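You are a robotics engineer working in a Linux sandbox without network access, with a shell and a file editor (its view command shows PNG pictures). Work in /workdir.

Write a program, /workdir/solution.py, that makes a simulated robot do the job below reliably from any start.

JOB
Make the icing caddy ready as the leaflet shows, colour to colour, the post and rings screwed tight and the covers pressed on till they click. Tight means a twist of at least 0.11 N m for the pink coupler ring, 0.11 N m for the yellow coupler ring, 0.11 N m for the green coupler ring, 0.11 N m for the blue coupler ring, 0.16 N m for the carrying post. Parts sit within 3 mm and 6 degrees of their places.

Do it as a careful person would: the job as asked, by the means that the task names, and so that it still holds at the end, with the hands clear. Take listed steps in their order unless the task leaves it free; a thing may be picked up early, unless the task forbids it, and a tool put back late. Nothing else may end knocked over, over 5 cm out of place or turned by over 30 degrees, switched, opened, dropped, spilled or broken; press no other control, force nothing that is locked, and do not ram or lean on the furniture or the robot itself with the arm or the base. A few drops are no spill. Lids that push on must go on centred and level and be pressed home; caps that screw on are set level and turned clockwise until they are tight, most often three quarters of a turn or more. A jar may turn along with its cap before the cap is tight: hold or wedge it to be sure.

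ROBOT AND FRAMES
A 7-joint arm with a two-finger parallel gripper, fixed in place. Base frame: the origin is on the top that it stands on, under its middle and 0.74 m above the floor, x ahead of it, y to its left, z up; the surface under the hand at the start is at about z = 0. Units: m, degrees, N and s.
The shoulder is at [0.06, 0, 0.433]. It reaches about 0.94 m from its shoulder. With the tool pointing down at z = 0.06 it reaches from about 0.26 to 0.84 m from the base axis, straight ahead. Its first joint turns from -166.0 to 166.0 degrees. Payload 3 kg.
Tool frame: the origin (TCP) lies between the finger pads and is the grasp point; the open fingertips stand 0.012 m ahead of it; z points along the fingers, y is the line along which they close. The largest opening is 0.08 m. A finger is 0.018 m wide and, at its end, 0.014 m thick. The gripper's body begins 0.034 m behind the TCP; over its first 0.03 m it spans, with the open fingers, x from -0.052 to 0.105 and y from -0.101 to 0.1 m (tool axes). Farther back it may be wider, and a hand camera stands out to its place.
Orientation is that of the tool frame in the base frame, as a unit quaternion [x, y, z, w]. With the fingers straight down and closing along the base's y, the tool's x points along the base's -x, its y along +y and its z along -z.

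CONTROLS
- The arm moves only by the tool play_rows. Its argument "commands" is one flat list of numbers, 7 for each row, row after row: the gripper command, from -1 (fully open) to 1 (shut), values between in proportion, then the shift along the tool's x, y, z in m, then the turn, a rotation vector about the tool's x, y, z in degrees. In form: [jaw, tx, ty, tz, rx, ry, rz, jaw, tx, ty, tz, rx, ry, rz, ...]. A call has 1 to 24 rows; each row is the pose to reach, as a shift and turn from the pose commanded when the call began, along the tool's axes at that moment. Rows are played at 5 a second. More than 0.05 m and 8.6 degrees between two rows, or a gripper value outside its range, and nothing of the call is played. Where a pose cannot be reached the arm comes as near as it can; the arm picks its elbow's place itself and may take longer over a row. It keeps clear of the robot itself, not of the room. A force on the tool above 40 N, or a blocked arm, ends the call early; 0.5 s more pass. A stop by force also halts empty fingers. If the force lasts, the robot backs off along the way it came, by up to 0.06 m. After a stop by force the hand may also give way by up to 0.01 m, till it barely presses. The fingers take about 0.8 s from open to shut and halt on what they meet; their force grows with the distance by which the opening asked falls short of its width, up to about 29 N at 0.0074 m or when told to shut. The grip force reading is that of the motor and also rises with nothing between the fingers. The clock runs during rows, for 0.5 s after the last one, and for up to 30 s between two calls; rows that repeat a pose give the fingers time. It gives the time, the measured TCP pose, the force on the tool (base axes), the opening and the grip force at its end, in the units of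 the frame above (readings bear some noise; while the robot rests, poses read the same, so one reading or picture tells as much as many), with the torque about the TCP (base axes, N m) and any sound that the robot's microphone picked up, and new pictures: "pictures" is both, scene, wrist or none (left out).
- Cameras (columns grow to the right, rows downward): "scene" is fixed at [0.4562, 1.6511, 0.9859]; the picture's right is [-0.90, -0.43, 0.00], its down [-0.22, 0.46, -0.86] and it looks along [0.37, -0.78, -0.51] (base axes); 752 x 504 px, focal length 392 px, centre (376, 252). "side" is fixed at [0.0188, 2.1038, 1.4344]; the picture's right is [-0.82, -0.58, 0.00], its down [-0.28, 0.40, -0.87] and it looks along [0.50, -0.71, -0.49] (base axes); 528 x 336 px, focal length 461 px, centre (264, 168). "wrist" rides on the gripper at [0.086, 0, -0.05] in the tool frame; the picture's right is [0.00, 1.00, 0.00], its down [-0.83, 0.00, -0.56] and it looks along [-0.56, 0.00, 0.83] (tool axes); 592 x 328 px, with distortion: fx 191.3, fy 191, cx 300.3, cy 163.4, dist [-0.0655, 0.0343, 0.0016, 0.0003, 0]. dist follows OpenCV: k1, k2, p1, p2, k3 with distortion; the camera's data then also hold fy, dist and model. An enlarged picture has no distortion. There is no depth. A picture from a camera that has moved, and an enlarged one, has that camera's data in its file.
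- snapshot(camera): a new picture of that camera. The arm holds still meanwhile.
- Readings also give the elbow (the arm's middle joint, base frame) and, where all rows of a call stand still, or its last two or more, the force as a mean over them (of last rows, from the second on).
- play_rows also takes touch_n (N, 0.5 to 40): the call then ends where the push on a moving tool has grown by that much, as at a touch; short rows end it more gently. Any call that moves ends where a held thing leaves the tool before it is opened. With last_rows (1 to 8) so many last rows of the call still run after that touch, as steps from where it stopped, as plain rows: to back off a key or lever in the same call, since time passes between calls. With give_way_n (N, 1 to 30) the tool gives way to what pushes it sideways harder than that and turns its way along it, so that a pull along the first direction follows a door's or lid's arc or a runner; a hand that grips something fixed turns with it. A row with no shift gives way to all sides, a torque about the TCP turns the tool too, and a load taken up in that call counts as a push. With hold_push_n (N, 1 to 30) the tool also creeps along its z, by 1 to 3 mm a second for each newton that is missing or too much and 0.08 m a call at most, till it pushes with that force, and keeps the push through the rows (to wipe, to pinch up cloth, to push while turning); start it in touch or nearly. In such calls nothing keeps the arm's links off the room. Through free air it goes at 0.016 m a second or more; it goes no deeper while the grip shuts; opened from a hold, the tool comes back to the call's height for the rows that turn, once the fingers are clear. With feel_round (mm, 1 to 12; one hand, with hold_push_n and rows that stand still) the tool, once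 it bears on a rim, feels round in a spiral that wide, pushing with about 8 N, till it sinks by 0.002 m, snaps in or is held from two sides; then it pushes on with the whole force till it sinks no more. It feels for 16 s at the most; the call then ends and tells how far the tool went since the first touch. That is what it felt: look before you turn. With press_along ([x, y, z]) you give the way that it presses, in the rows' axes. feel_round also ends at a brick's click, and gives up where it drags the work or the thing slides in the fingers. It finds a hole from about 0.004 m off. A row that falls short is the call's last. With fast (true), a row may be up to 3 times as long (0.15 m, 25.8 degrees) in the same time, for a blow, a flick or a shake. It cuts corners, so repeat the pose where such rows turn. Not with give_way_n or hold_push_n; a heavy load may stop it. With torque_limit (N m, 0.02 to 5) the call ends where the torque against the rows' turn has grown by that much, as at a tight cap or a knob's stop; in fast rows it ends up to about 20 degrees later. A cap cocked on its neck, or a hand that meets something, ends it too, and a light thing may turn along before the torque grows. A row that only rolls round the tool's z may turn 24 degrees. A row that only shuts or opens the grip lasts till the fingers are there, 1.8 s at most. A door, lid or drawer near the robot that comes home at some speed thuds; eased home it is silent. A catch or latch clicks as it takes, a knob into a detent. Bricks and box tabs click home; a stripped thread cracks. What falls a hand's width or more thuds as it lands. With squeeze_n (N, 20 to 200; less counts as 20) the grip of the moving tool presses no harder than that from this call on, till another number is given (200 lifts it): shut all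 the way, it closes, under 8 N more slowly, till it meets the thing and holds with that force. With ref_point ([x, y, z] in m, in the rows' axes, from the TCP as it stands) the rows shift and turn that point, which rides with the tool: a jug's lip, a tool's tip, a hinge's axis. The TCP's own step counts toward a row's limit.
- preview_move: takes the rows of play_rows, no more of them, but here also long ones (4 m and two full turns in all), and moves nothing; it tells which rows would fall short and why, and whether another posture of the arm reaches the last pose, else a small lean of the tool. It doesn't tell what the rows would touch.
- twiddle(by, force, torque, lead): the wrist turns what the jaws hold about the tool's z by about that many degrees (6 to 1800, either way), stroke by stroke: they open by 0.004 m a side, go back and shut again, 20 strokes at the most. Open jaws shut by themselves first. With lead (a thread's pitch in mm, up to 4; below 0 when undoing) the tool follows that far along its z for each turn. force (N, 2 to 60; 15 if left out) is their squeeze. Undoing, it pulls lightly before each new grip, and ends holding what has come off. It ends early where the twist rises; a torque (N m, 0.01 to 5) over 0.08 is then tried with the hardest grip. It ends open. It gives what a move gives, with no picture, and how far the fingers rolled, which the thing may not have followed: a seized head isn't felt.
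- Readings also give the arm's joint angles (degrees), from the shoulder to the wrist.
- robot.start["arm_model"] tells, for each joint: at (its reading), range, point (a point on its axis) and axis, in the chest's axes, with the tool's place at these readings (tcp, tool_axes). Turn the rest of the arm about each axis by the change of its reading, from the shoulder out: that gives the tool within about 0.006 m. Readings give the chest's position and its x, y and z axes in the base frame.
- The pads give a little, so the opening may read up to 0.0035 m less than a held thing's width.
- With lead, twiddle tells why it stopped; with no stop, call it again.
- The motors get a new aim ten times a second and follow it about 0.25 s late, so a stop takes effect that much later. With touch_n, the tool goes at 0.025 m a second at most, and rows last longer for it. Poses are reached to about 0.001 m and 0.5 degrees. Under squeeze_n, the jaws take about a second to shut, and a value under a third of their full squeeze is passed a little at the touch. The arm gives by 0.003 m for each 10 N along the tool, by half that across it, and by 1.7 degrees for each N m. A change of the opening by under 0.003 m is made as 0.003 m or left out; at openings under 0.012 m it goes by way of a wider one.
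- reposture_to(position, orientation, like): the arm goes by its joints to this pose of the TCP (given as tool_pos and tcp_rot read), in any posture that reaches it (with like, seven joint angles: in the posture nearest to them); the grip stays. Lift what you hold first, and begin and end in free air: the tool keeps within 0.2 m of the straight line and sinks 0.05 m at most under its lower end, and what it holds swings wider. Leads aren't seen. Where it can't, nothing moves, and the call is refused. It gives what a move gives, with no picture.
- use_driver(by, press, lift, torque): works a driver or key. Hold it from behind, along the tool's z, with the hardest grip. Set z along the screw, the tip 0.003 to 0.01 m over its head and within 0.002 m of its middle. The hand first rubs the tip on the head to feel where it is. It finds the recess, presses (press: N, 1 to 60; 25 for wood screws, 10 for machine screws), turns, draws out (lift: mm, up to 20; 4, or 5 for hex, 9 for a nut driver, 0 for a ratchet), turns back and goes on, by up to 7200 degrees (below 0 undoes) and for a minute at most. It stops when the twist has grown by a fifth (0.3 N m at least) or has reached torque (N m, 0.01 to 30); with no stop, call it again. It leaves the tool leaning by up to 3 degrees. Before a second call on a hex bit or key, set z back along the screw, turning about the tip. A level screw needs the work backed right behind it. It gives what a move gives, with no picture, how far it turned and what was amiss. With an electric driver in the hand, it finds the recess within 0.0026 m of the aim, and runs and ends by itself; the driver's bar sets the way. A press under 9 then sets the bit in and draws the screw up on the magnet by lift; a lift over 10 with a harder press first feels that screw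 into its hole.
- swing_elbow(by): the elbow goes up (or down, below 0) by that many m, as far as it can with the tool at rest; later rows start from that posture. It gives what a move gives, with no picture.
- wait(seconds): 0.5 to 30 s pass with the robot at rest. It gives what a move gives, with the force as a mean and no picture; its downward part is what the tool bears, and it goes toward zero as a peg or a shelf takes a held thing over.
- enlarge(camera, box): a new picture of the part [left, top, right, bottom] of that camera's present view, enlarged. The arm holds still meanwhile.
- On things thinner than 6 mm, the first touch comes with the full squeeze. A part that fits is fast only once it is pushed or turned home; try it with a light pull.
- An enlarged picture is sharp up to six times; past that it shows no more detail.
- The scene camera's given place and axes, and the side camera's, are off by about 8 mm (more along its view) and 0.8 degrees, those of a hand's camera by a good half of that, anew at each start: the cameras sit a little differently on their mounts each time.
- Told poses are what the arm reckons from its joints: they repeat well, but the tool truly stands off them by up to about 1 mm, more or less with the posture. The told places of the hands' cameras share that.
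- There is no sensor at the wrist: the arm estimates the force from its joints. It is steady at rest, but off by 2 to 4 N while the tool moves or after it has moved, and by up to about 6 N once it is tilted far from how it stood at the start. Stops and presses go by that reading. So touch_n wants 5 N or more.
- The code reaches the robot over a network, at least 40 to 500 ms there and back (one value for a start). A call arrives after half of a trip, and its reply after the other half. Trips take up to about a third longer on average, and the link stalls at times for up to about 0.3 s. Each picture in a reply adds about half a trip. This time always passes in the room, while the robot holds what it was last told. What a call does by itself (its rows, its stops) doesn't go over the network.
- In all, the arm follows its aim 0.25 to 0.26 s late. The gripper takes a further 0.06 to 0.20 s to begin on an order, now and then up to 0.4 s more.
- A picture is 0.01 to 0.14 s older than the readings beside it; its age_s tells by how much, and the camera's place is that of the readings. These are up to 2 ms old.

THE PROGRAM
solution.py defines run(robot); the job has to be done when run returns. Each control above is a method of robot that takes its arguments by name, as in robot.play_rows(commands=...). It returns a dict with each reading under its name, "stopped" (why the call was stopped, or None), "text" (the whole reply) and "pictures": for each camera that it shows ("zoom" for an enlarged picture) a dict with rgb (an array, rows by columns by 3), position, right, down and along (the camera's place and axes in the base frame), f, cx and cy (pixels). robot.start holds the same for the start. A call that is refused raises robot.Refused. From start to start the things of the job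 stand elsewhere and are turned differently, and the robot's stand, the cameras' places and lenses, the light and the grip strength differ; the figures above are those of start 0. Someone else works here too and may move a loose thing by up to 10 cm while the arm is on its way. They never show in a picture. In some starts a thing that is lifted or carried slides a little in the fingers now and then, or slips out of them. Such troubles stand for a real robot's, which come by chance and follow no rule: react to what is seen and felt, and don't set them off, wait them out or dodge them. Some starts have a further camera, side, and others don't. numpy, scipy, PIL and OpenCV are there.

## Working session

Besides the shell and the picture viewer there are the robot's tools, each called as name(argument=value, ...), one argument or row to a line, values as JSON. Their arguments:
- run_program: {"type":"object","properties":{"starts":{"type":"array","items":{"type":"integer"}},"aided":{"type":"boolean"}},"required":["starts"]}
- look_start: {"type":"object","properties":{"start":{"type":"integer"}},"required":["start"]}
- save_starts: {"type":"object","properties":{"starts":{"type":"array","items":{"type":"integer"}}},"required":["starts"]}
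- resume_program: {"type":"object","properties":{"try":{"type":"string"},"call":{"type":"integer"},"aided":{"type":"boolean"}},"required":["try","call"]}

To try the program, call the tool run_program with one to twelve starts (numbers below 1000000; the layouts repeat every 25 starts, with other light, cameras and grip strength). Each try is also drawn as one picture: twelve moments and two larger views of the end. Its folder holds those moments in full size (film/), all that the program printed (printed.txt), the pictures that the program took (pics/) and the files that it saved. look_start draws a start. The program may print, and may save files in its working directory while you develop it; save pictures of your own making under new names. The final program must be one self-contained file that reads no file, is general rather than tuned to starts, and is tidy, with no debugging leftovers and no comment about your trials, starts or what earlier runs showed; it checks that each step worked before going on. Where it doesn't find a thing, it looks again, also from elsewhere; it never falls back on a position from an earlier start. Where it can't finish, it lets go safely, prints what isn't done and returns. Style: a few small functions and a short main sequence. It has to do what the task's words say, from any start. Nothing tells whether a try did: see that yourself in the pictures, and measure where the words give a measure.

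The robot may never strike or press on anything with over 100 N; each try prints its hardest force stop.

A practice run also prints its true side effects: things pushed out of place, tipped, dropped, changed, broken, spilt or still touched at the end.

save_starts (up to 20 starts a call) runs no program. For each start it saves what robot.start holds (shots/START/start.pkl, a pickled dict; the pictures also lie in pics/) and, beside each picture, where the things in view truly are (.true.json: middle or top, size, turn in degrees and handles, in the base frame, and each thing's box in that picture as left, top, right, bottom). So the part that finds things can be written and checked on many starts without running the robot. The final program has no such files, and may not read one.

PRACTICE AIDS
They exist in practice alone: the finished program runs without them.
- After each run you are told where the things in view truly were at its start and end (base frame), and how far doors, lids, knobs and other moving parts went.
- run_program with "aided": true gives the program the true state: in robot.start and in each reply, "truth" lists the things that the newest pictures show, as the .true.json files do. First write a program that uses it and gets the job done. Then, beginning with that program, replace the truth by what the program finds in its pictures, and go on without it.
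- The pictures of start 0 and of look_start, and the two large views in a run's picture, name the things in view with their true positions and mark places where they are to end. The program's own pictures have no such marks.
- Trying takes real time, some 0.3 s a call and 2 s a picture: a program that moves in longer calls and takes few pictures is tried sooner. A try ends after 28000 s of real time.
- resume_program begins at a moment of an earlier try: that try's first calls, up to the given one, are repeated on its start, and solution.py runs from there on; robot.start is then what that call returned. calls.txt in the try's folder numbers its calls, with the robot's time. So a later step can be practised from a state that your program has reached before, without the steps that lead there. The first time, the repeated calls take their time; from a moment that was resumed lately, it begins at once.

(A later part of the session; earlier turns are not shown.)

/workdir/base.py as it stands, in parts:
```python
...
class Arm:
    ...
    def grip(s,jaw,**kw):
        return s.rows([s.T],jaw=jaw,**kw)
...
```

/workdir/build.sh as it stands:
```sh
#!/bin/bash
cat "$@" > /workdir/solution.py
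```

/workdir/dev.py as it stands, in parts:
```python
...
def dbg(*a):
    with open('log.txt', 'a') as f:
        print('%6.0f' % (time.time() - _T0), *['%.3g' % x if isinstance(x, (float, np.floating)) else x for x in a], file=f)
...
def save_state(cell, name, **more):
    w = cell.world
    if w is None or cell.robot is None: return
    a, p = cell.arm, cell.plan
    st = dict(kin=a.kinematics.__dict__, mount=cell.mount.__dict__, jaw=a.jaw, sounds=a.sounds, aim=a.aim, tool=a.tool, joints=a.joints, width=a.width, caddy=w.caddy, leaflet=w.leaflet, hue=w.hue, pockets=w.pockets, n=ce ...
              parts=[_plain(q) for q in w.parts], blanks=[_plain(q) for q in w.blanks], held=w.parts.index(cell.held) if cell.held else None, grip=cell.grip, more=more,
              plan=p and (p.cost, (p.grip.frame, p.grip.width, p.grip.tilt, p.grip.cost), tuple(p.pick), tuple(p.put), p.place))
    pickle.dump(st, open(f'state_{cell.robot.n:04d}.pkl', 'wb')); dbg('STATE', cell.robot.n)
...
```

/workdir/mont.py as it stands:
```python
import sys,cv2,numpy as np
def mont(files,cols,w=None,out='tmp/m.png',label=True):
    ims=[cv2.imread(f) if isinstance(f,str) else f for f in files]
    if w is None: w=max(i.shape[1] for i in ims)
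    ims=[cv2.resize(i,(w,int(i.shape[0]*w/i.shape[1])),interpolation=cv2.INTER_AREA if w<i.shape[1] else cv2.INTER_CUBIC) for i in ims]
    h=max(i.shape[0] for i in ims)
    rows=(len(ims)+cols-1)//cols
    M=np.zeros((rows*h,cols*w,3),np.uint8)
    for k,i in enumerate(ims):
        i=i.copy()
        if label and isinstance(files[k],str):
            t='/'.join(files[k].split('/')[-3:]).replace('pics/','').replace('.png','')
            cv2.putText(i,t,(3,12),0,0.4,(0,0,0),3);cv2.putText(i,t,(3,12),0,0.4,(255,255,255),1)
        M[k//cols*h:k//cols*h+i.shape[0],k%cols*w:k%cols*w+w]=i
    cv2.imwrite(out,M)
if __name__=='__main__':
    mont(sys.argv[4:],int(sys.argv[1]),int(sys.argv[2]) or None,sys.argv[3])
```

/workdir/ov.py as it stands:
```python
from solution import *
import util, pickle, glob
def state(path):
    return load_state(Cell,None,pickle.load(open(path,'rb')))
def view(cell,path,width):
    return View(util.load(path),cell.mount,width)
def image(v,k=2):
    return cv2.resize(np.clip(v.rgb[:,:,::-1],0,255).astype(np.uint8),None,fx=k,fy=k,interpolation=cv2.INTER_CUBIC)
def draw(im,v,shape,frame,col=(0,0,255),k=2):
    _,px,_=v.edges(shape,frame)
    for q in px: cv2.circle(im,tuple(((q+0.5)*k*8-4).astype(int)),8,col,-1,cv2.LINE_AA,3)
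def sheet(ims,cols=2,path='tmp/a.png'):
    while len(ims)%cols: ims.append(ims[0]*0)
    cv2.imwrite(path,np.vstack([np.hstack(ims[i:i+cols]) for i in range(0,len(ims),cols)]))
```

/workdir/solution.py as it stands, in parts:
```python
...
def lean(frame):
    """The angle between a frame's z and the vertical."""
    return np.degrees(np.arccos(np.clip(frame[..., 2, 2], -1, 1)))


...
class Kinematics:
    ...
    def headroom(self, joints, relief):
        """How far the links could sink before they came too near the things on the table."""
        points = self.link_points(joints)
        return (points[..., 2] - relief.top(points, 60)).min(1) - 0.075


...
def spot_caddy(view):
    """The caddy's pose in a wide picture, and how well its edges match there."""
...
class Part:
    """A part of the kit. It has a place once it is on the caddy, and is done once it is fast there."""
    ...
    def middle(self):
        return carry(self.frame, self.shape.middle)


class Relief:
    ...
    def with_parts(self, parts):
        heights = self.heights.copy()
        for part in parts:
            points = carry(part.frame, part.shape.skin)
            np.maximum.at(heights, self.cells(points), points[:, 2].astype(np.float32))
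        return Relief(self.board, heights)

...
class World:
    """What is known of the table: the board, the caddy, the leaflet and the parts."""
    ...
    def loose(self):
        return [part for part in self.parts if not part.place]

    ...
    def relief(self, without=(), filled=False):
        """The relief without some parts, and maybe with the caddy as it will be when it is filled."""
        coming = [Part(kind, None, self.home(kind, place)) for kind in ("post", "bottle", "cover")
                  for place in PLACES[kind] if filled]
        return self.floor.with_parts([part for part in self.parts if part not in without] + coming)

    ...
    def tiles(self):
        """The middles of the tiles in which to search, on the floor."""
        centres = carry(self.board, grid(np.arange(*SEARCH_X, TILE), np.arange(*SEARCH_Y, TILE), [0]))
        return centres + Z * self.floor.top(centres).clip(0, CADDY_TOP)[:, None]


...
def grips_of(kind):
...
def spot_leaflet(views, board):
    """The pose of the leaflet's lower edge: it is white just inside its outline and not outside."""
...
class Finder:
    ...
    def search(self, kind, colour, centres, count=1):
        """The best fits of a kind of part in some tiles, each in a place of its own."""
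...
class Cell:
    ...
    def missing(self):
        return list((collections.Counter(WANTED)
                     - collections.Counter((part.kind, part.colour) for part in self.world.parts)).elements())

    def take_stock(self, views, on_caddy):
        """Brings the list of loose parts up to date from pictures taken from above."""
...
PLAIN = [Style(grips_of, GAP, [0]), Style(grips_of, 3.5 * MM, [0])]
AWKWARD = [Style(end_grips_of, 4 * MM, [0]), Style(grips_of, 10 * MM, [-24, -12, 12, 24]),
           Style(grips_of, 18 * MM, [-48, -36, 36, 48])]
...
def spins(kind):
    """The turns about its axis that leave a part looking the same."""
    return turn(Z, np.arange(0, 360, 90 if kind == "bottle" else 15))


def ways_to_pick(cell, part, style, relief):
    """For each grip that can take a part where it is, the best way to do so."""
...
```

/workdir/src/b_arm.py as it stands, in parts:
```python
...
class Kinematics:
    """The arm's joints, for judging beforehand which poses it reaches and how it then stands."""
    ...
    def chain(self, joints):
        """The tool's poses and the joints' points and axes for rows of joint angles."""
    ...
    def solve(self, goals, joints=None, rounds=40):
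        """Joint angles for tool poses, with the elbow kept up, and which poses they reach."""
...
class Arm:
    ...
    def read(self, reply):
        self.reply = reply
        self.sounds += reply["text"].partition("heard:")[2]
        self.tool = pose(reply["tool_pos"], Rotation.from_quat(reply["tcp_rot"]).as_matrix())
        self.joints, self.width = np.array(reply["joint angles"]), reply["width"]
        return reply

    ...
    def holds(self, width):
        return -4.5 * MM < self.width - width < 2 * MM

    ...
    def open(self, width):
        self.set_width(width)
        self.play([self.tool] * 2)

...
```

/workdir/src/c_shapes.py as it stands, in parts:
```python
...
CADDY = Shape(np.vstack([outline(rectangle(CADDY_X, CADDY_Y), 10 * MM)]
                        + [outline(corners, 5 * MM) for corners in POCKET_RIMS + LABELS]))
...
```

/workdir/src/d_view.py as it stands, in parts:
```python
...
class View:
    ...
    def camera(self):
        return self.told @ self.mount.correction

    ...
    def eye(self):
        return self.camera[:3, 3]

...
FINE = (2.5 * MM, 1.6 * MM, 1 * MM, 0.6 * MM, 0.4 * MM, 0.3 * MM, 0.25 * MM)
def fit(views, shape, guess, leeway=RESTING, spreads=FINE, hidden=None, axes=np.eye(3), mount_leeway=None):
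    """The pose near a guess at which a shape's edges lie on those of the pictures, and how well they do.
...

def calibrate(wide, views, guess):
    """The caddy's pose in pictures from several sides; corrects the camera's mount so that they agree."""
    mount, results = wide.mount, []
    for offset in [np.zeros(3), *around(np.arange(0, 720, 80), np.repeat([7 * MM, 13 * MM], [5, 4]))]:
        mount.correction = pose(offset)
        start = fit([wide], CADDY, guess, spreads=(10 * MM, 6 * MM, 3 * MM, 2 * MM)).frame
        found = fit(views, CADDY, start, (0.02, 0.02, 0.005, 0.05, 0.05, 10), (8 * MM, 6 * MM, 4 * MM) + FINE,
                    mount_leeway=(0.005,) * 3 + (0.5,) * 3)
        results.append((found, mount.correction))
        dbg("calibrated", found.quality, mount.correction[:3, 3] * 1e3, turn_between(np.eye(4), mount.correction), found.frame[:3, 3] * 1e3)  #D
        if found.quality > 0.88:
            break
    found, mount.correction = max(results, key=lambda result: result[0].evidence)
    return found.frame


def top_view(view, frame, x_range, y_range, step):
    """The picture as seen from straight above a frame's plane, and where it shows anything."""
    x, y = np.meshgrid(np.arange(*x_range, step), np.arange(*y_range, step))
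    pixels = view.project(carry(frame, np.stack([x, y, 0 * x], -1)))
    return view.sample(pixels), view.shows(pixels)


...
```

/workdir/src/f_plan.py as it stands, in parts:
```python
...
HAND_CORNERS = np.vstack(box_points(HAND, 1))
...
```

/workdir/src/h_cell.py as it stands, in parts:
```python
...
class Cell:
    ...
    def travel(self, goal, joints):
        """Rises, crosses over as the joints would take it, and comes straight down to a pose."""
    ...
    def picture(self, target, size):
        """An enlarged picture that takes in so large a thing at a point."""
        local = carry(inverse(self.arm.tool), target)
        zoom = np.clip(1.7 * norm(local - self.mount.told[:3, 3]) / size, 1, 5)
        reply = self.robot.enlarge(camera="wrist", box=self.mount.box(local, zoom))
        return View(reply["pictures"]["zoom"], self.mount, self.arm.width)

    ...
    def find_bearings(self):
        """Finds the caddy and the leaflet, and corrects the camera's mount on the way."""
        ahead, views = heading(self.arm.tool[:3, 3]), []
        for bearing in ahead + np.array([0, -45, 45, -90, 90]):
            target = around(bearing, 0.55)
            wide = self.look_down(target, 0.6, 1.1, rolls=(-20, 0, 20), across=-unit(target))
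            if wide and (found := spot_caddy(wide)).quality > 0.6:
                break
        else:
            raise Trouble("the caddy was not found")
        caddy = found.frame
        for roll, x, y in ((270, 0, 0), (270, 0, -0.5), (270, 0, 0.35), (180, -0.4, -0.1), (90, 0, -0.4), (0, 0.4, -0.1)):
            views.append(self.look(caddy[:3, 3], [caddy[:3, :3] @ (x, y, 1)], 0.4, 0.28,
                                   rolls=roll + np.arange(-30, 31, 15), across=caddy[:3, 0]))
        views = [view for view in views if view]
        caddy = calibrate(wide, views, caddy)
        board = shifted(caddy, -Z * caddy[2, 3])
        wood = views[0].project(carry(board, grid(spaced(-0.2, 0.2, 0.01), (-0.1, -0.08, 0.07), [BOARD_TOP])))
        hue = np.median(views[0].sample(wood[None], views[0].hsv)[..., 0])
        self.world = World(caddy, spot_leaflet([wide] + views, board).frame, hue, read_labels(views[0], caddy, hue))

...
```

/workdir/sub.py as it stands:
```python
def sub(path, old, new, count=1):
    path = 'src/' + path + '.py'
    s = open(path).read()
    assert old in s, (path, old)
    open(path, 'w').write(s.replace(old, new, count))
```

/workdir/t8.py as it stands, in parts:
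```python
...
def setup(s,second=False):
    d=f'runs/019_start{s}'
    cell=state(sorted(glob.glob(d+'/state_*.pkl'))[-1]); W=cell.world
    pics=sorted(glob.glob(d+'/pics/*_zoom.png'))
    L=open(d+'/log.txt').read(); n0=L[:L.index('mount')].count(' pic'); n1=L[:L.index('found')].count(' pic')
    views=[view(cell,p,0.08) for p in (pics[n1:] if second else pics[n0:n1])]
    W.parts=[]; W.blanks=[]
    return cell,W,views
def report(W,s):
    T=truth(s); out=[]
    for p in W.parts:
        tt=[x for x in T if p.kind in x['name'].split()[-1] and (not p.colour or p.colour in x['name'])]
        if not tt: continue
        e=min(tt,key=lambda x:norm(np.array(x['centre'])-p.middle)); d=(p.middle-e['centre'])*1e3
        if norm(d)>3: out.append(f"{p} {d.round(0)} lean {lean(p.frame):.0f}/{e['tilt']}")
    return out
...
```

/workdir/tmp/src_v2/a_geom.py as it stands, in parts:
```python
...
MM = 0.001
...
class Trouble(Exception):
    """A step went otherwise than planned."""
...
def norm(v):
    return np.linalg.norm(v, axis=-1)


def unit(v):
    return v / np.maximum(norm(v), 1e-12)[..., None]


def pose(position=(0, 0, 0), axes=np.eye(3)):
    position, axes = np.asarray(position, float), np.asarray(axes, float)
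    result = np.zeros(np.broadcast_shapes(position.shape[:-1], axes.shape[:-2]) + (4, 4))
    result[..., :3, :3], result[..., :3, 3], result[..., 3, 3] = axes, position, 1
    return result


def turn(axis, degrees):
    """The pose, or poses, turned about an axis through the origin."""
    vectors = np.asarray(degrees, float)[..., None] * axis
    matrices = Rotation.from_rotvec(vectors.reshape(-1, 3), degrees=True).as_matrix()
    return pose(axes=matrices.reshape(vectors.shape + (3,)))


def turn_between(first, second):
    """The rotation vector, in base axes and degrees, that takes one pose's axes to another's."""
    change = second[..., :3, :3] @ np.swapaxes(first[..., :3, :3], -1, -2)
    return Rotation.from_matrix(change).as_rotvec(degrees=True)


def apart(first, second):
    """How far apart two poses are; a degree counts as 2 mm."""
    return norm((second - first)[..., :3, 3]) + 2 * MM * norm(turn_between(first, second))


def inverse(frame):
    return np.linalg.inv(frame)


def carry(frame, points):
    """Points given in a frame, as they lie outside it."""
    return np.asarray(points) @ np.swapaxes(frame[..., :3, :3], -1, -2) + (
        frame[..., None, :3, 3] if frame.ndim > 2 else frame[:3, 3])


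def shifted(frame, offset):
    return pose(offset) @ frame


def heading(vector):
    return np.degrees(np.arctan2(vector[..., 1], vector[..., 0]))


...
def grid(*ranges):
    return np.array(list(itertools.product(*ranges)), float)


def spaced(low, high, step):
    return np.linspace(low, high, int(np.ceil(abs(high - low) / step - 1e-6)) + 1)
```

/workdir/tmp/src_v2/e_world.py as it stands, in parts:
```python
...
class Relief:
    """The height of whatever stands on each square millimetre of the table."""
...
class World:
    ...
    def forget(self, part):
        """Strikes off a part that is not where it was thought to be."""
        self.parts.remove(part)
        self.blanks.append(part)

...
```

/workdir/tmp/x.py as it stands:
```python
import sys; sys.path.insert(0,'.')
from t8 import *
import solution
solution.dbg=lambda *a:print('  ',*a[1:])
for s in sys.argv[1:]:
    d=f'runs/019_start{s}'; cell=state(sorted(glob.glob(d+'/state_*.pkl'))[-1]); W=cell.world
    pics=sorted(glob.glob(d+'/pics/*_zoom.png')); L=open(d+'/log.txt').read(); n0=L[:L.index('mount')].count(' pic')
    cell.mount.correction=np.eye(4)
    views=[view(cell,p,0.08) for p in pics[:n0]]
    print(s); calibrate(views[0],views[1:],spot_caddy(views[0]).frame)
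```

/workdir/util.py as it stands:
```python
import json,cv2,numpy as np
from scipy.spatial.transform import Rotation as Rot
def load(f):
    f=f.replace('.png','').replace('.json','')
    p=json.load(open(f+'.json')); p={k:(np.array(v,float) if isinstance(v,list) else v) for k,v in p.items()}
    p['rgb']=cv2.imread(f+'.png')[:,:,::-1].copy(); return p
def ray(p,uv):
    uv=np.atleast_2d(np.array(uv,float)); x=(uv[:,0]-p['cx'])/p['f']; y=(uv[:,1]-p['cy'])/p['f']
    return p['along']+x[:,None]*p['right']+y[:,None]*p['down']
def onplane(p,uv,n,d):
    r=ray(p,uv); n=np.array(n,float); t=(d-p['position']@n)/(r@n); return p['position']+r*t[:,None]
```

```bash
cd /workdir && python3 - <<'EOF'
import re
s=open('src/d_view.py').read()
a=s.index('def calibrate('); b=s.index('def top_view(')
s=s[:a]+'''def refind_caddy(view, guess, hidden=None):
    """The best fit of the caddy within some centimetres of a guess."""
    fits = [fit([view], CADDY, guess @ pose(offset), spreads=(4 * MM, 2 * MM, MM), hidden=[hidden])
            for offset in grid(spaced(-0.012, 0.012, 0.012), spaced(-0.02, 0.02, 0.004), [0])]
    return max(fits, key=lambda one: one.evidence)


def calibrate(views, guess):
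    """The caddy's pose in pictures from several sides; corrects the camera's mount so that they agree."""
    seen = [refind_caddy(view, guess).frame for view in views]
    rates = [np.hstack([np.eye(2), -view.camera[:2, :2]]) for view in views]
    offsets = [(frame - guess)[:2, 3] for frame in seen]
    change = np.linalg.lstsq(np.vstack(rates), np.concatenate(offsets), rcond=0.05)[0]
    views[0].mount.correction = pose([*change[2:], 0])
    start = shifted(pose(guess[:3, 3], seen[0][:3, :3]), [*change[:2], 0])
    found = fit(views, CADDY, start, (0.02, 0.02, 0.005, 0.05, 0.05, 10), (3 * MM,) + FINE,
                mount_leeway=(0.005,) * 3 + (0.5,) * 3)
    dbg("calibrated", found.quality, change * 1e3, views[0].mount.correction[:3, 3] * 1e3, turn_between(np.eye(4), views[0].mount.correction), found.frame[:3, 3] * 1e3)  #D
    if found.quality < 0.6:
        raise Trouble("the pictures of the caddy do not agree")
    return found.frame


'''+s[b:]
open('src/d_view.py','w').write(s)
from sub import sub
sub('h_cell','calibrate(wide, views, caddy)','calibrate(views, caddy)')
sub('h_cell','''        ahead, views = heading(self.arm.tool[:3, 3]), []
''','''        ahead, views, self.mount.correction = heading(self.arm.tool[:3, 3]), [], np.eye(4)
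''')
EOF
./build.sh src/[a-z]_*.py dev.py; sed -i 's/calibrate(views\[0\],views\[1:\],/calibrate(views[1:],/; s/print(s); /print(s,end=" "); /' tmp/x.py; time python3 tmp/x.py 12 2 1 3 4 5 6 7 8 9 10
```

```text
12    0.9319998765855103 [ -2.92 -11.08  -1.76  -7.2 ] [ 1.36 -4.16 -3.94] [ 0.1  -0.37 -0.18] [505.76 200.66  47.2 ]
2    0.8397002623279842 [-1.79 -2.76 -0.45 -0.07] [ 0.95  2.01 -5.02] [ 0.05 -0.25  0.21] [539.83 236.95  48.42]
1    0.9255895070022953 [ 6.66 -2.81 -3.41  6.4 ] [-3.68  4.53 -3.48] [-0.27 -0.04  0.27] [540.79 236.14  47.11]
3    0.9176797961904725 [ 0.95 -8.18 -2.88 -6.7 ] [-1.59 -3.36 -5.8 ] [ 0.08 -0.18 -0.03] [363.   412.97  47.59]
4    0.8973670391274874 [-0.31  3.72  0.16  1.51] [-1.09 -0.27  2.28] [-0.21  0.18  0.09] [362.79 413.41  47.87]
5    0.9391852640278201 [ 5.97  2.48 -1.46  2.65] [-1.43  0.08  9.39] [-0.15 -0.03 -0.23] [ 549.95 -164.01   47.44]
6    0.9238451374046612 [ 8.2   1.83 -3.87  6.74] [-2.06  3.29 -1.67] [-0.41 -0.22 -0.16] [364.04 498.88  46.85]
7    0.8968032140447613 [-0.38 -4.81 -3.5  -1.17] [-3.26  2.43 -5.68] [ 0.27  0.01 -0.23] [574.91 200.59  46.58]
8    0.9393017721350123 [-1.09 -5.5  -2.71 -2.25] [ 0.32 -3.1   5.56] [-0.13 -0.42 -0.42] [504.6  200.4   47.42]
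9    0.9284628348010603 [-2.61 -3.22  0.22 -3.44] [ 1.24 -0.21 -5.4 ] [ 0.13 -0.08 -0.31] [540.6  235.41  47.81]
10    0.9200405309519103 [ 3.03  0.58 -0.98  0.8 ] [ 1.06 -0.22  1.5 ] [-0.13 -0.23 -0.27] [363.94 413.23  47.47]
real	0m41.830s
user	0m40.543s
sys	0m1.144s
```

```bash
cd /workdir && cat > tmp/x.py <<'EOF'
import sys; sys.path.insert(0,'.')
from t8 import *
st=pickle.load(open('shots/11/start.pkl','rb')); K=Kinematics(st); print(K.low,K.high)
q=np.array([[161,-18,-40,143,-26,70,-8.]]); T,P,A=K.chain(q); T=T[0]
print(T[:3].round(2),P[0].round(2))
v=np.array([6.6,0.7,-33.9]); G=T@pose([-0.018,0.0955,-0.0156])@turn(unit(v),norm(v))
print(G[:3].round(2),K.solve(G[None]))
for H in (T,G):
    c=carry(H,HAND_CORNERS); print('min r',norm(c[:,:2]).min(), c[norm(c[:,:2]).argmin()], 'to shoulder',norm(c-[0,0,0.433]).min())
EOF
python3 tmp/x.py; grep -h "robot's body" runs/0*/log.txt | cut -c1-150 | head
```

```text
[-162.  -97. -162.   28. -162.  -31. -207.] [162.  97. 162. 172. 162. 177. 117.]
[[ 0.76 -0.55  0.34 -0.09]
 [-0.55 -0.83 -0.1   0.35]
 [ 0.33 -0.11 -0.94  0.36]] [[ 0.06  0.    0.43]
 [ 0.06  0.    0.43]
 [ 0.15 -0.03  0.73]
 [ 0.11  0.04  0.75]
 [-0.1   0.31  0.58]
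 [-0.1   0.31  0.58]
 [-0.13  0.36  0.45]]
[[ 0.92  0.01  0.38 -0.17]
 [ 0.   -1.    0.    0.28]
 [ 0.38 -0.   -0.92  0.36]] (array([[135.68, -16.87,  -0.02, 147.15, -16.99,  66.89, -35.55]]), array([ True]))
min r 0.2881570628673216 [-0.04  0.28  0.46] to shoulder 0.2892432561844896
min r 0.2422238780224239 [-0.16  0.18  0.39] to shoulder 0.24369319501362402
    66 #22 play 24r j-1.00 [403.6  58.6  12.6] [  22.6  -10.6 -130.5]  -> t54.0 [-93.  355.  357.3] F [0.2, -2.3, -1.9] T [0.12, -0.24, 0.01] w80.1 q 
    67 #23 play 8r j-1.00 [-18.   95.5 -15.6] [  6.6   0.7 -33.9]  -> t54.8 [-92.9 355.  357.3] F [0.2, -2.2, -1.9] T [0.11, -0.24, 0.02] w80.1 q [161
```

```bash
cd /workdir && python3 - <<'EOF'
import cv2,numpy as np
a=cv2.imread('runs/019_start11/film.png'); print(a.shape)
import glob
f=sorted(glob.glob('runs/019_start11/film/*')); print(f[-4:])
EOF
python3 mont.py 2 750 tmp/a.png $(ls runs/019_start11/film/*.png | tail -3) shots/11/pics/000_scene.png
```

```text
(1000, 1280, 3)
['runs/019_start11/film/08_44s.png', 'runs/019_start11/film/09_44s.png', 'runs/019_start11/film/10_54s.png', 'runs/019_start11/film/11_55s.png']
```

View /workdir/tmp/a.png

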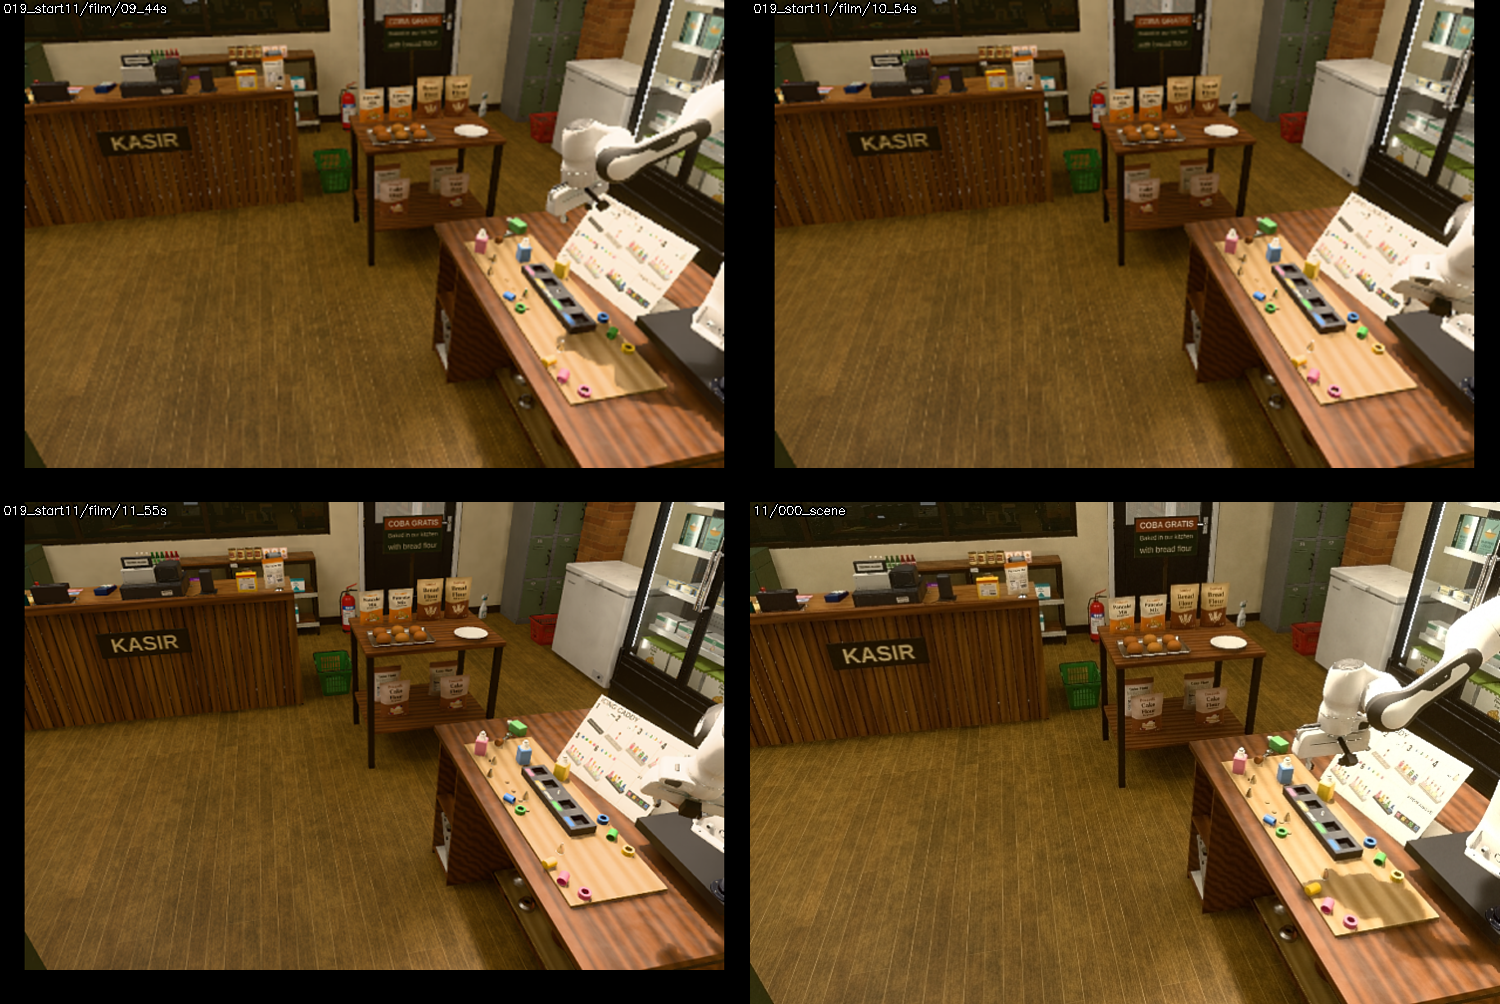

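```bash
cd /workdir && cat > tmp/x.py <<'EOF'
import sys; sys.path.insert(0,'.')
import util,cv2,numpy as np,os
ims=[]
for s,cam in ((11,'scene'),(11,'side'),(0,'side'),(3,'scene'),(5,'scene'),(6,'scene'),(7,'scene'),(8,'scene')):
    f=f'shots/{s}/pics/000_{cam}.png'
    if not os.path.exists(f): continue
    p=util.load(f); im=p['rgb'][:,:,::-1].copy(); k=3
    im=cv2.resize(im,None,fx=k,fy=k,interpolation=cv2.INTER_CUBIC)
    pr=lambda P:np.stack([(P-p['position'])@p['right'],(P-p['position'])@p['down']],-1)/((P-p['position'])@p['along'])[...,None]*p['f']+[p['cx'],p['cy']]
    for x in np.arange(-0.3,0.31,0.1):
        for y in np.arange(-0.3,0.31,0.1):
            u=pr(np.array([x,y,0.1]))*k; cv2.circle(im,tuple(u.astype(int)),2,(0,0,255) if abs(x)>0.01 and abs(y)>0.01 else (0,255,0),-1)
    u=pr(np.array([0.05,0.05,0.1]))*k
    c=cv2.getRectSubPix(im,(600,480),(float(min(u[0],im.shape[1]-300)),float(u[1]))); cv2.putText(c,f'{s} {cam}',(3,15),0,0.6,(255,255,255)); ims.append(c)
ims=ims[:6]
cv2.imwrite('tmp/a.png',np.vstack([np.hstack(ims[:3]),np.hstack(ims[3:6])]))
EOF
python3 tmp/x.py
```

```text
(no output)
```

View /workdir/tmp/a.png

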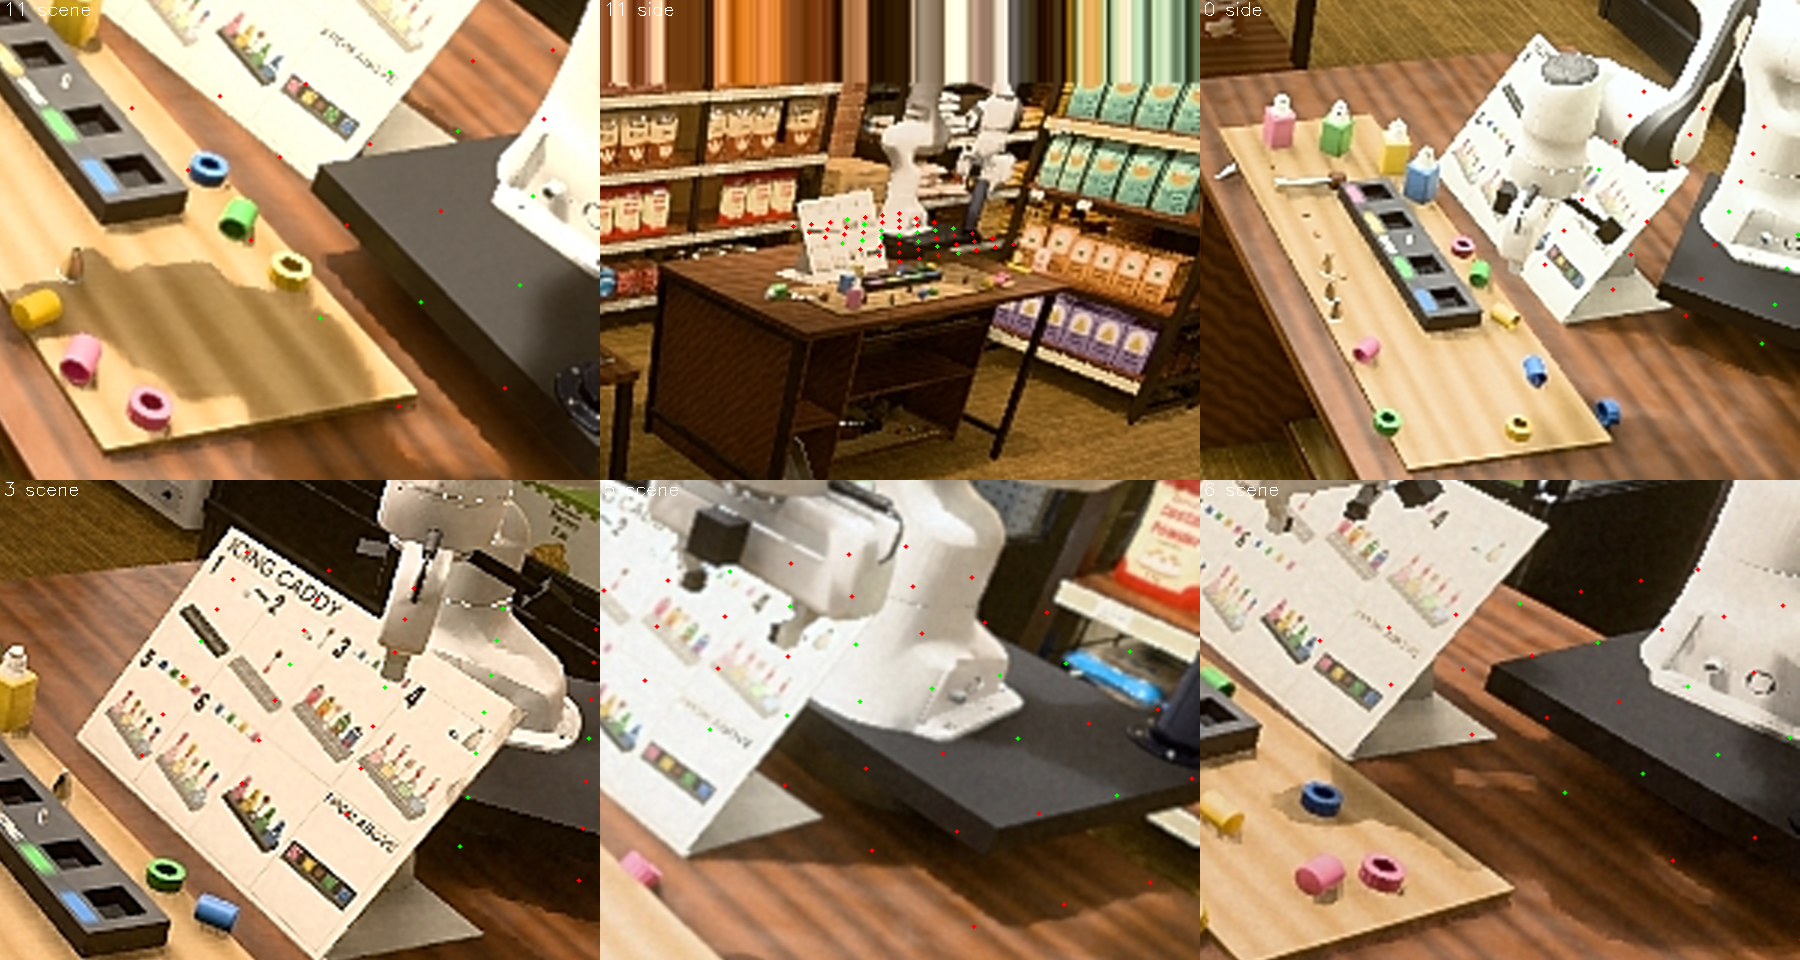

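```bash
cd /workdir && cat > tmp/x.py <<'EOF'
import sys; sys.path.insert(0,'.')
import util,cv2,numpy as np,os
ims=[]
for s,cam in ((11,'scene'),(0,'side'),(3,'scene'),(5,'scene'),(6,'scene'),(7,'scene'),(8,'scene'),(9,'scene')):
    p=util.load(f'shots/{s}/pics/000_{cam}.png'); im=p['rgb'][:,:,::-1].copy()
    pr=lambda P:np.stack([(P-p['position'])@p['right'],(P-p['position'])@p['down']],-1)/((P-p['position'])@p['along'])[...,None]*p['f']+[p['cx'],p['cy']]
    x,y=np.meshgrid(np.arange(-0.45,0.45,0.002),np.arange(0.45,-0.45,-0.002))
    c=cv2.remap(im,pr(np.stack([x,y,0*x+0.1],-1)).astype(np.float32),None,cv2.INTER_CUBIC); c=(255*(c/255)**0.7).astype(np.uint8)
    for a in np.arange(-0.4,0.41,0.1):
        for b in np.arange(-0.4,0.41,0.1): cv2.circle(c,(int((a+0.45)/0.002),int((0.45-b)/0.002)),2,(0,0,255) if abs(a)>0.01 and abs(b)>0.01 else (0,255,0),-1)
    cv2.putText(c,f'{s} {cam}',(3,15),0,0.6,(255,255,255)); ims.append(c)
cv2.imwrite('tmp/a.png',np.vstack([np.hstack(ims[:4]),np.hstack(ims[4:8])]))
import pickle
for s in (0,3,5,6,7,8,9,11): print(s,pickle.load(open(f'shots/{s}/start.pkl','rb'))['chest position'],np.round(pickle.load(open(f'shots/{s}/start.pkl','rb'))['arm_model']['point'][0],3))
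EOF
python3 tmp/x.py
```

```text
0 [0.0, 0.0, 0.4329] [0.06 0.   0.  ]
3 [0.0001, 0.0001, 0.433] [0.06 0.   0.  ]
5 [-0.0001, 0.0001, 0.433] [0.06 0.   0.  ]
6 [-0.0, -0.0, 0.4329] [0.06 0.   0.  ]
7 [-0.0, 0.0, 0.4331] [0.06 0.   0.  ]
8 [0.0002, -0.0001, 0.4329] [0.06 0.   0.  ]
9 [-0.0, 0.0001, 0.4329] [0.06 0.   0.  ]
11 [0.0001, -0.0, 0.4331] [0.06 0.   0.  ]
```

View /workdir/tmp/a.png

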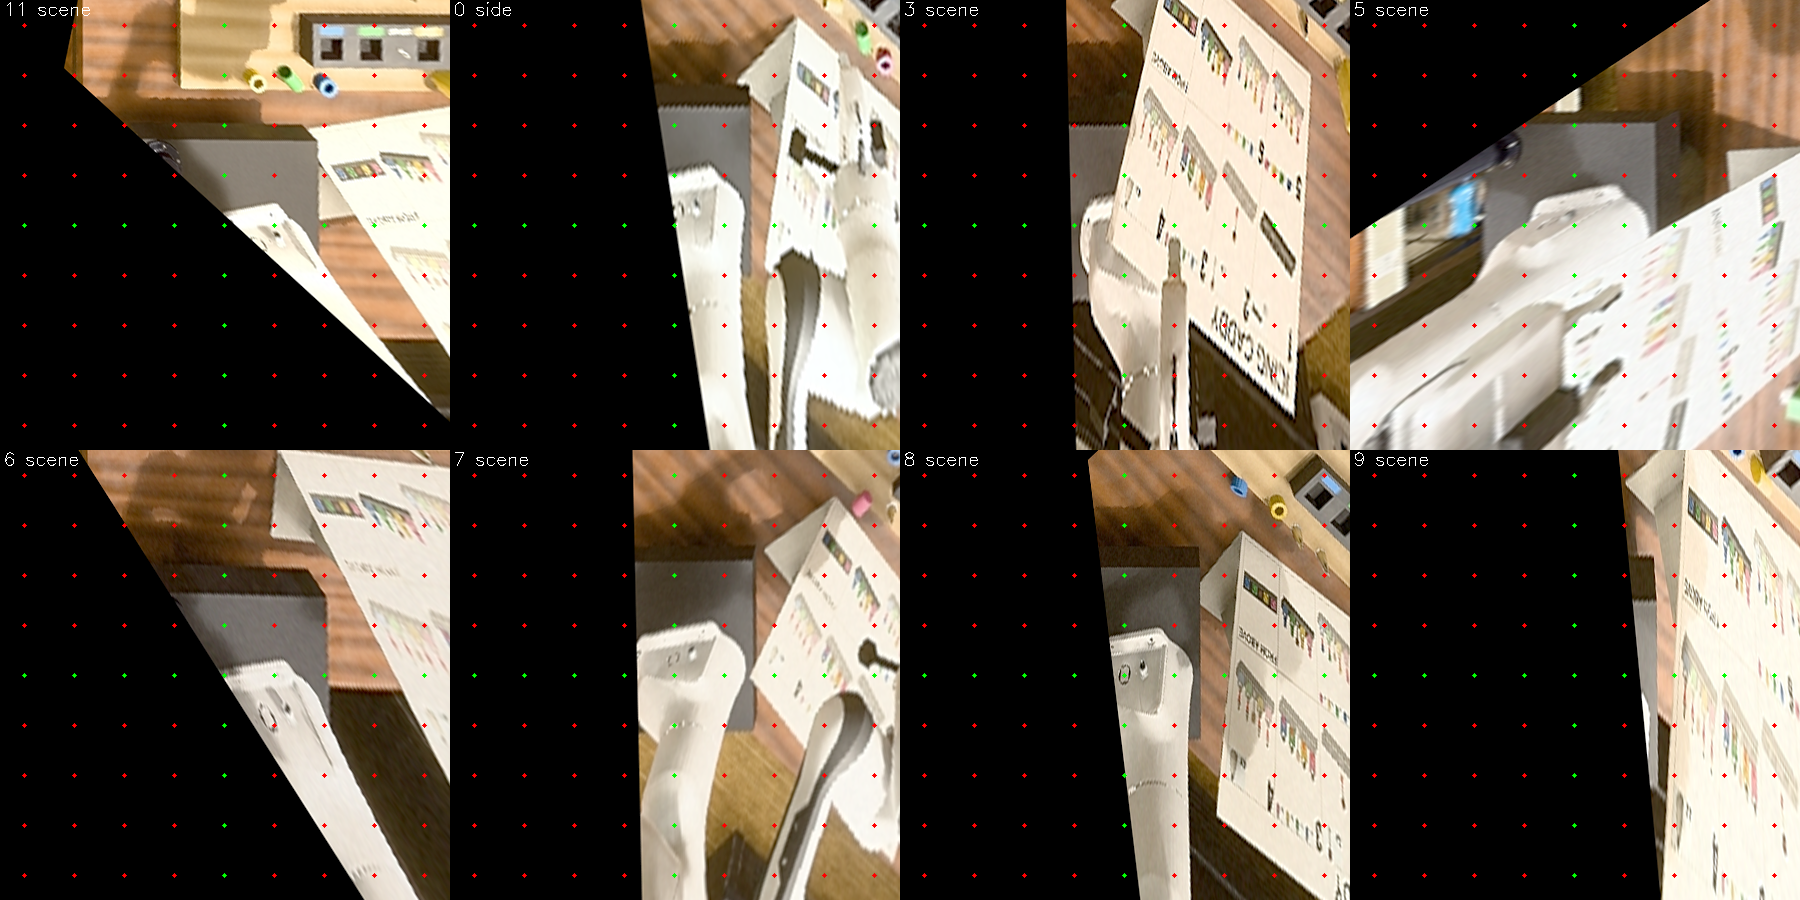

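```bash
cd /workdir && python3 - <<'EOF'
from sub import sub
sub('e_world','''SEARCH_X, SEARCH_Y, TILE =''','''# The robot's own stand, in the base frame: the half sizes and the top of its plate, and its mast.
PLATE, MAST = np.array([0.185, 0.21, 0.1]), np.array([-0.13, 0.15])
SEARCH_X, SEARCH_Y, TILE =''')
sub('e_world','''        """The relief of the board, the caddy and the leaflet's stand."""''','''        """The relief of the board, the caddy, the leaflet and the robot's plate."""''')
sub('e_world','''        local = carry(inverse(leaflet) @ board, np.stack([x, y, 0 * x], -1))
''','''        points = carry(board, np.stack([x, y, 0 * x], -1))
        local = carry(inverse(leaflet), points)
''')
sub('e_world','''        return Relief(board, heights.astype(np.float32))
''','''        return Relief(board, np.maximum(heights, PLATE[2] * (np.abs(points) < PLATE).all(-1)).astype(np.float32))
''')
sub('f_plan','''        failed = sum(''','''        strain += (np.maximum(0, 0.33 - norm(hands[left, :2, 3] - MAST)) / 0.05) ** 2
        failed = sum(''')
sub('h_cell','''        if not np.isfinite(costs.min()):
            return None
        self.travel(hands[costs.argmin()], joints[costs.argmin()])
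        return self.picture(target, size)
''','''        for _ in range(3):
            if np.isfinite(costs[best := costs.argmin()]):
                with contextlib.suppress(OutOfReach):
                    self.travel(hands[best], joints[best])
                    return self.picture(target, size)
                costs[apart(hands, hands[best]) < 0.15] = np.inf
        return None
''')
sub('a_geom','''

# ---------------------------------------------------------------- geometry''','''

class OutOfReach(Trouble):
    """The arm could not get to a pose, though nothing stopped it."""


# ---------------------------------------------------------------- geometry''')
sub('b_arm','''        raise Trouble(f"the arm fell short of a pose ({self.reply['stopped']})")''','''        raise OutOfReach(f"the arm fell short of a pose ({self.reply['stopped']})")''')
sub('b_arm','''        orientation = Rotation.from_matrix(goal[:3, :3]).as_quat()
        self.read(self.robot.reposture_to(position=goal[:3, 3].tolist(), orientation=orientation.tolist(),
                                          like=joints.tolist()))
''','''        orientation = Rotation.from_matrix(goal[:3, :3]).as_quat().tolist()
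        try:
            self.read(self.robot.reposture_to(position=goal[:3, 3].tolist(), orientation=orientation, like=joints.tolist()))
        except self.robot.Refused as refusal:
            raise OutOfReach(f"the arm found no way to a pose ({refusal})") from None
''')
sub('j_hand','''    if not arm.holds(plan.grip.width):
        raise Trouble(f"the fingers did not get the {part}")
''','''    if not arm.holds(plan.grip.width):
        cell.world.forget(part)
        raise Trouble(f"the fingers did not get the {part}")
''')
EOF
grep -h "out of reach" runs/01[89]*/log.txt | sed -E 's/.*out of reach/out of reach/' | cut -c1-170 | sort | uniq -c | head
```

```text
      1 out of reach, approached as far as the arm can: row 1 (row 1: the arm would meet the robot's body; short by 0.025 m and 8.0 degrees)
      1 out of reach, approached as far as the arm can: row 24 (row 24: the arm would meet the robot's body; short by 0.008 m and 3.0 degrees)
```

```bash
cd /workdir && python3 - <<'EOF'
from sub import sub
sub('h_cell','''            for found in finder.search(kind, colour, world.tiles(), count):
                part = Part(kind, colour, found.frame)
                doubted = any(other.kind == kind and norm(other.middle - part.middle) < 0.01 for other in world.blanks)
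                dbg("found", part, found.quality, found.evidence, part.middle, lean(part.frame), doubted)  #D
                if found.quality > (0.55 if doubted else 0.35):
''','''            for found in finder.search(kind, colour, world.tiles(), count + bool(world.blanks)):
                part = Part(kind, colour, found.frame)
                doubts = sum(other.kind == kind and norm(other.middle - part.middle) < 0.01 for other in world.blanks)
                dbg("found", part, found.quality, found.evidence, part.middle, lean(part.frame), doubts)  #D
                if found.quality > 0.38 + 0.07 * doubts and (kind, colour) in self.missing():
''')
EOF
./build.sh src/[a-z]_*.py dev.py; cat > t9.py <<'EOF'
# regenerate survey states offline into tmp/st{s}.pkl
from t8 import *
import solution,types
solution.dbg=lambda *a:None
for s in sys.argv[1:]:
    cell,W,views=setup(s); d=f'runs/019_start{s}'
    pics=sorted(glob.glob(d+'/pics/*_zoom.png')); L=open(d+'/log.txt').read(); n0=L[:L.index('mount')].count(' pic')
    if s=='12':
        cell.mount.correction=np.eye(4); V=[view(cell,p,0.08) for p in pics[:n0]]
        c=calibrate(V[1:],spot_caddy(V[0]).frame); W=cell.world=World(c,spot_leaflet(V,shifted(c,-Z*c[2,3])).frame,W.hue,W.pockets)
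        views=[view(cell,p,0.08) for p in pics[n0:L[:L.index('found')].count(' pic')]]
    cell.take_stock(views,False); print(s,cell.missing(),report(W,s),flush=True)
    cell.robot=types.SimpleNamespace(n=int(s)); save_state(cell,'x'); os.rename(f'state_{int(s):04d}.pkl',f'tmp/st{s}.pkl')
EOF
(python3 t9.py 7 3 12 5 6 >tmp/o1 & python3 t9.py 1 2 4 8 9 10; wait; cat tmp/o1); cp solution.py tmp/sol_a.py
(nohup python3 t4.py tmp/st{9,6,4,5,1}.pkl > tmp/p1.txt 2>&1 &) ; (nohup python3 t4.py tmp/st{7,3,8,2,10,12}.pkl > tmp/p2.txt 2>&1 &) ; sleep 5
```

```text
1 [] []
2 [] []
4 [] []
8 [] []
9 [] []
10 [] []
7 [] []
3 [] []
12 [] ['tip [ -47. -191.   -1.] lean 0/0']
5 [] []
6 [] []
```

```bash
cd /workdir && for i in $(seq 56); do pgrep -f t4.py >/dev/null || break; sleep 10; done; cat tmp/p1.txt tmp/p2.txt | grep -v "cover .* lean  90 -> None .* put lean ../ 90\|cover .*-> \(pink\|blue\|green\|yellow\)" | cut -c1-150
```

```text
tmp/st9.pkl []
  post          r0.82 lean  88 -> None   cost  6.3 tilt  -90 w 12/24 pick lean  2 put lean  2/ 88 7.6s
  blue bottle   r0.92 lean  90 -> None   cost 10.8 tilt -127 w 44/55 pick lean 38 put lean 38/ 90 0.6s
  all placed in 20 moves
tmp/st6.pkl []
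  post          r0.78 lean  88 -> None   cost  5.9 tilt  -82 w 32/44 pick lean 16 put lean  6/ 88 4.7s
  yellow bottle r0.83 lean  90 -> yellow cost  9.6 tilt   52 w 25/37 pick lean 40 put lean 53/  0 0.8s
  STUCK ('tip', ['blue']) [('tip', array([0.75, 0.49, 0.03]), np.float64(0.0010474383066503056))]
tmp/st4.pkl []
  post          r0.67 lean  88 -> None   cost  7.7 tilt -105 w 32/44 pick lean 17 put lean 17/ 88 3.2s
  tip           r0.76 lean 107 -> None   cost  3.3 tilt -105 w 20/32 pick lean  2 put lean  2/107 0.8s
  tip           r0.67 lean 107 -> None   cost  7.7 tilt   67 w 20/32 pick lean 40 put lean 44/ 24 0.7s
  all placed in 23 moves
tmp/st5.pkl []
  post          r0.87 lean  88 -> None   cost  8.0 tilt   97 w 12/24 pick lean 18 put lean  9/ 88 3.4s
  green bottle  r0.58 lean  90 -> green  cost 10.7 tilt  -60 w 25/37 pick lean 33 put lean 60/  0 1.0s
  tip           r0.51 lean   0 -> pink   cost  5.3 tilt   15 w 20/32 pick lean 15 put lean 15/  0 0.4s
  all placed in 21 moves
tmp/st1.pkl []
  pink ring     r0.49 lean   0 -> None   cost  1.0 tilt    0 w 35/47 pick lean  0 put lean  0/  0 7.5s
  post          r0.86 lean  88 -> None   cost  7.9 tilt  105 w 32/44 pick lean 22 put lean 17/ 88 5.3s
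  tip           r0.79 lean 107 -> None   cost  3.5 tilt  112 w 20/32 pick lean  6 put lean  6/107 0.8s
  tip           r0.52 lean 107 -> None   cost  7.0 tilt  -75 w 20/32 pick lean 32 put lean 51/ 24 0.9s
  all placed in 23 moves
tmp/st7.pkl []
  post          r0.61 lean  88 -> None   cost  6.4 tilt -105 w 12/24 pick lean 22 put lean 17/ 88 10.4s
  tip           r0.92 lean   0 -> green  cost 11.0 tilt   37 w 16/28 pick lean 38 put lean 38/  0 2.0s
  all placed in 19 moves
tmp/st3.pkl []
  tip           r0.76 lean 107 -> None   cost  6.4 tilt  112 w 20/32 pick lean  6 put lean  6/107 0.4s
  tip           r0.58 lean 107 -> None   cost  6.7 tilt  -75 w 20/32 pick lean 32 put lean 63/ 12 0.9s
  all placed in 23 moves
tmp/st8.pkl []
  post          r0.56 lean  88 -> None   cost  5.5 tilt  -90 w 12/24 pick lean  2 put lean  2/ 88 5.0s
  all placed in 18 moves
tmp/st2.pkl []
  green bottle  r0.79 lean   0 -> None   cost  1.2 tilt    0 w 25/37 pick lean  0 put lean  0/  0 7.4s
  post          r0.90 lean  88 -> None   cost  6.9 tilt  -75 w 32/44 pick lean 20 put lean 13/ 88 4.0s
  all placed in 19 moves
tmp/st10.pkl []
  all placed in 18 moves
tmp/st12.pkl []
  post          r0.69 lean  88 -> None   cost  5.2 tilt  -67 w 32/44 pick lean 25 put lean 21/ 88 4.8s
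  all placed in 20 moves
```

```bash
cd /workdir && cat > tmp/x.py <<'EOF'
import sys; sys.path.insert(0,'.')
from t8 import *
import solution
solution.dbg=lambda *a:None
cell=state('tmp/st6.pkl'); W=cell.world; K=cell.arm.kinematics
p=max((p for p in W.parts if p.kind=='tip'),key=lambda p:norm(p.middle)); print(p.middle,norm(p.middle[:2]-[0.06,0]),carry(inverse(W.board),p.middle), (inverse(W.board)@W.leaflet)[:3,3])
for name,rel in (('bare',W.floor.with_parts([p])),('now',W.relief()),('filled',W.relief(set(W.loose())-{p},filled=True))):
  for st in PLAIN+AWKWARD[1:]:
    w=ways_to_pick(cell,p,st,rel); print(name,st.gap,len(w),[(round(h.cost,1),g.tilt,round(g.width*1e3),round(180-lean(h.hand))) for g,h in sorted(w.items(),key=lambda x:x[1].cost)[:3]])
G=grips_of('tip'); H=(p.frame@spins('tip')@np.array([g.frame for g in G])[:,None]).reshape(-1,4,4); H=H[180-lean(H)<65]
q,ok=K.solve(H); print(len(H),ok.sum(),np.unique((180-lean(H[ok])).round()),K.headroom(q[ok],W.floor).round(3).max())
EOF
python3 tmp/x.py | sed 's/np.float64//g'
```

```text
[0.75 0.49 0.03] 0.8486737123731027 [-0.39  0.01  0.03] [-0.    0.15 -0.  ]
bare 0.006 0 []
bare 0.0035 0 []
bare 0.01 0 []
bare 0.018000000000000002 0 []
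now 0.006 0 []
now 0.0035 0 []
now 0.01 0 []
now 0.018000000000000002 0 []
filled 0.006 0 []
filled 0.0035 0 []
filled 0.01 0 []
filled 0.018000000000000002 0 []
3288 249 [30. 38. 45. 53. 60.] -0.009
```

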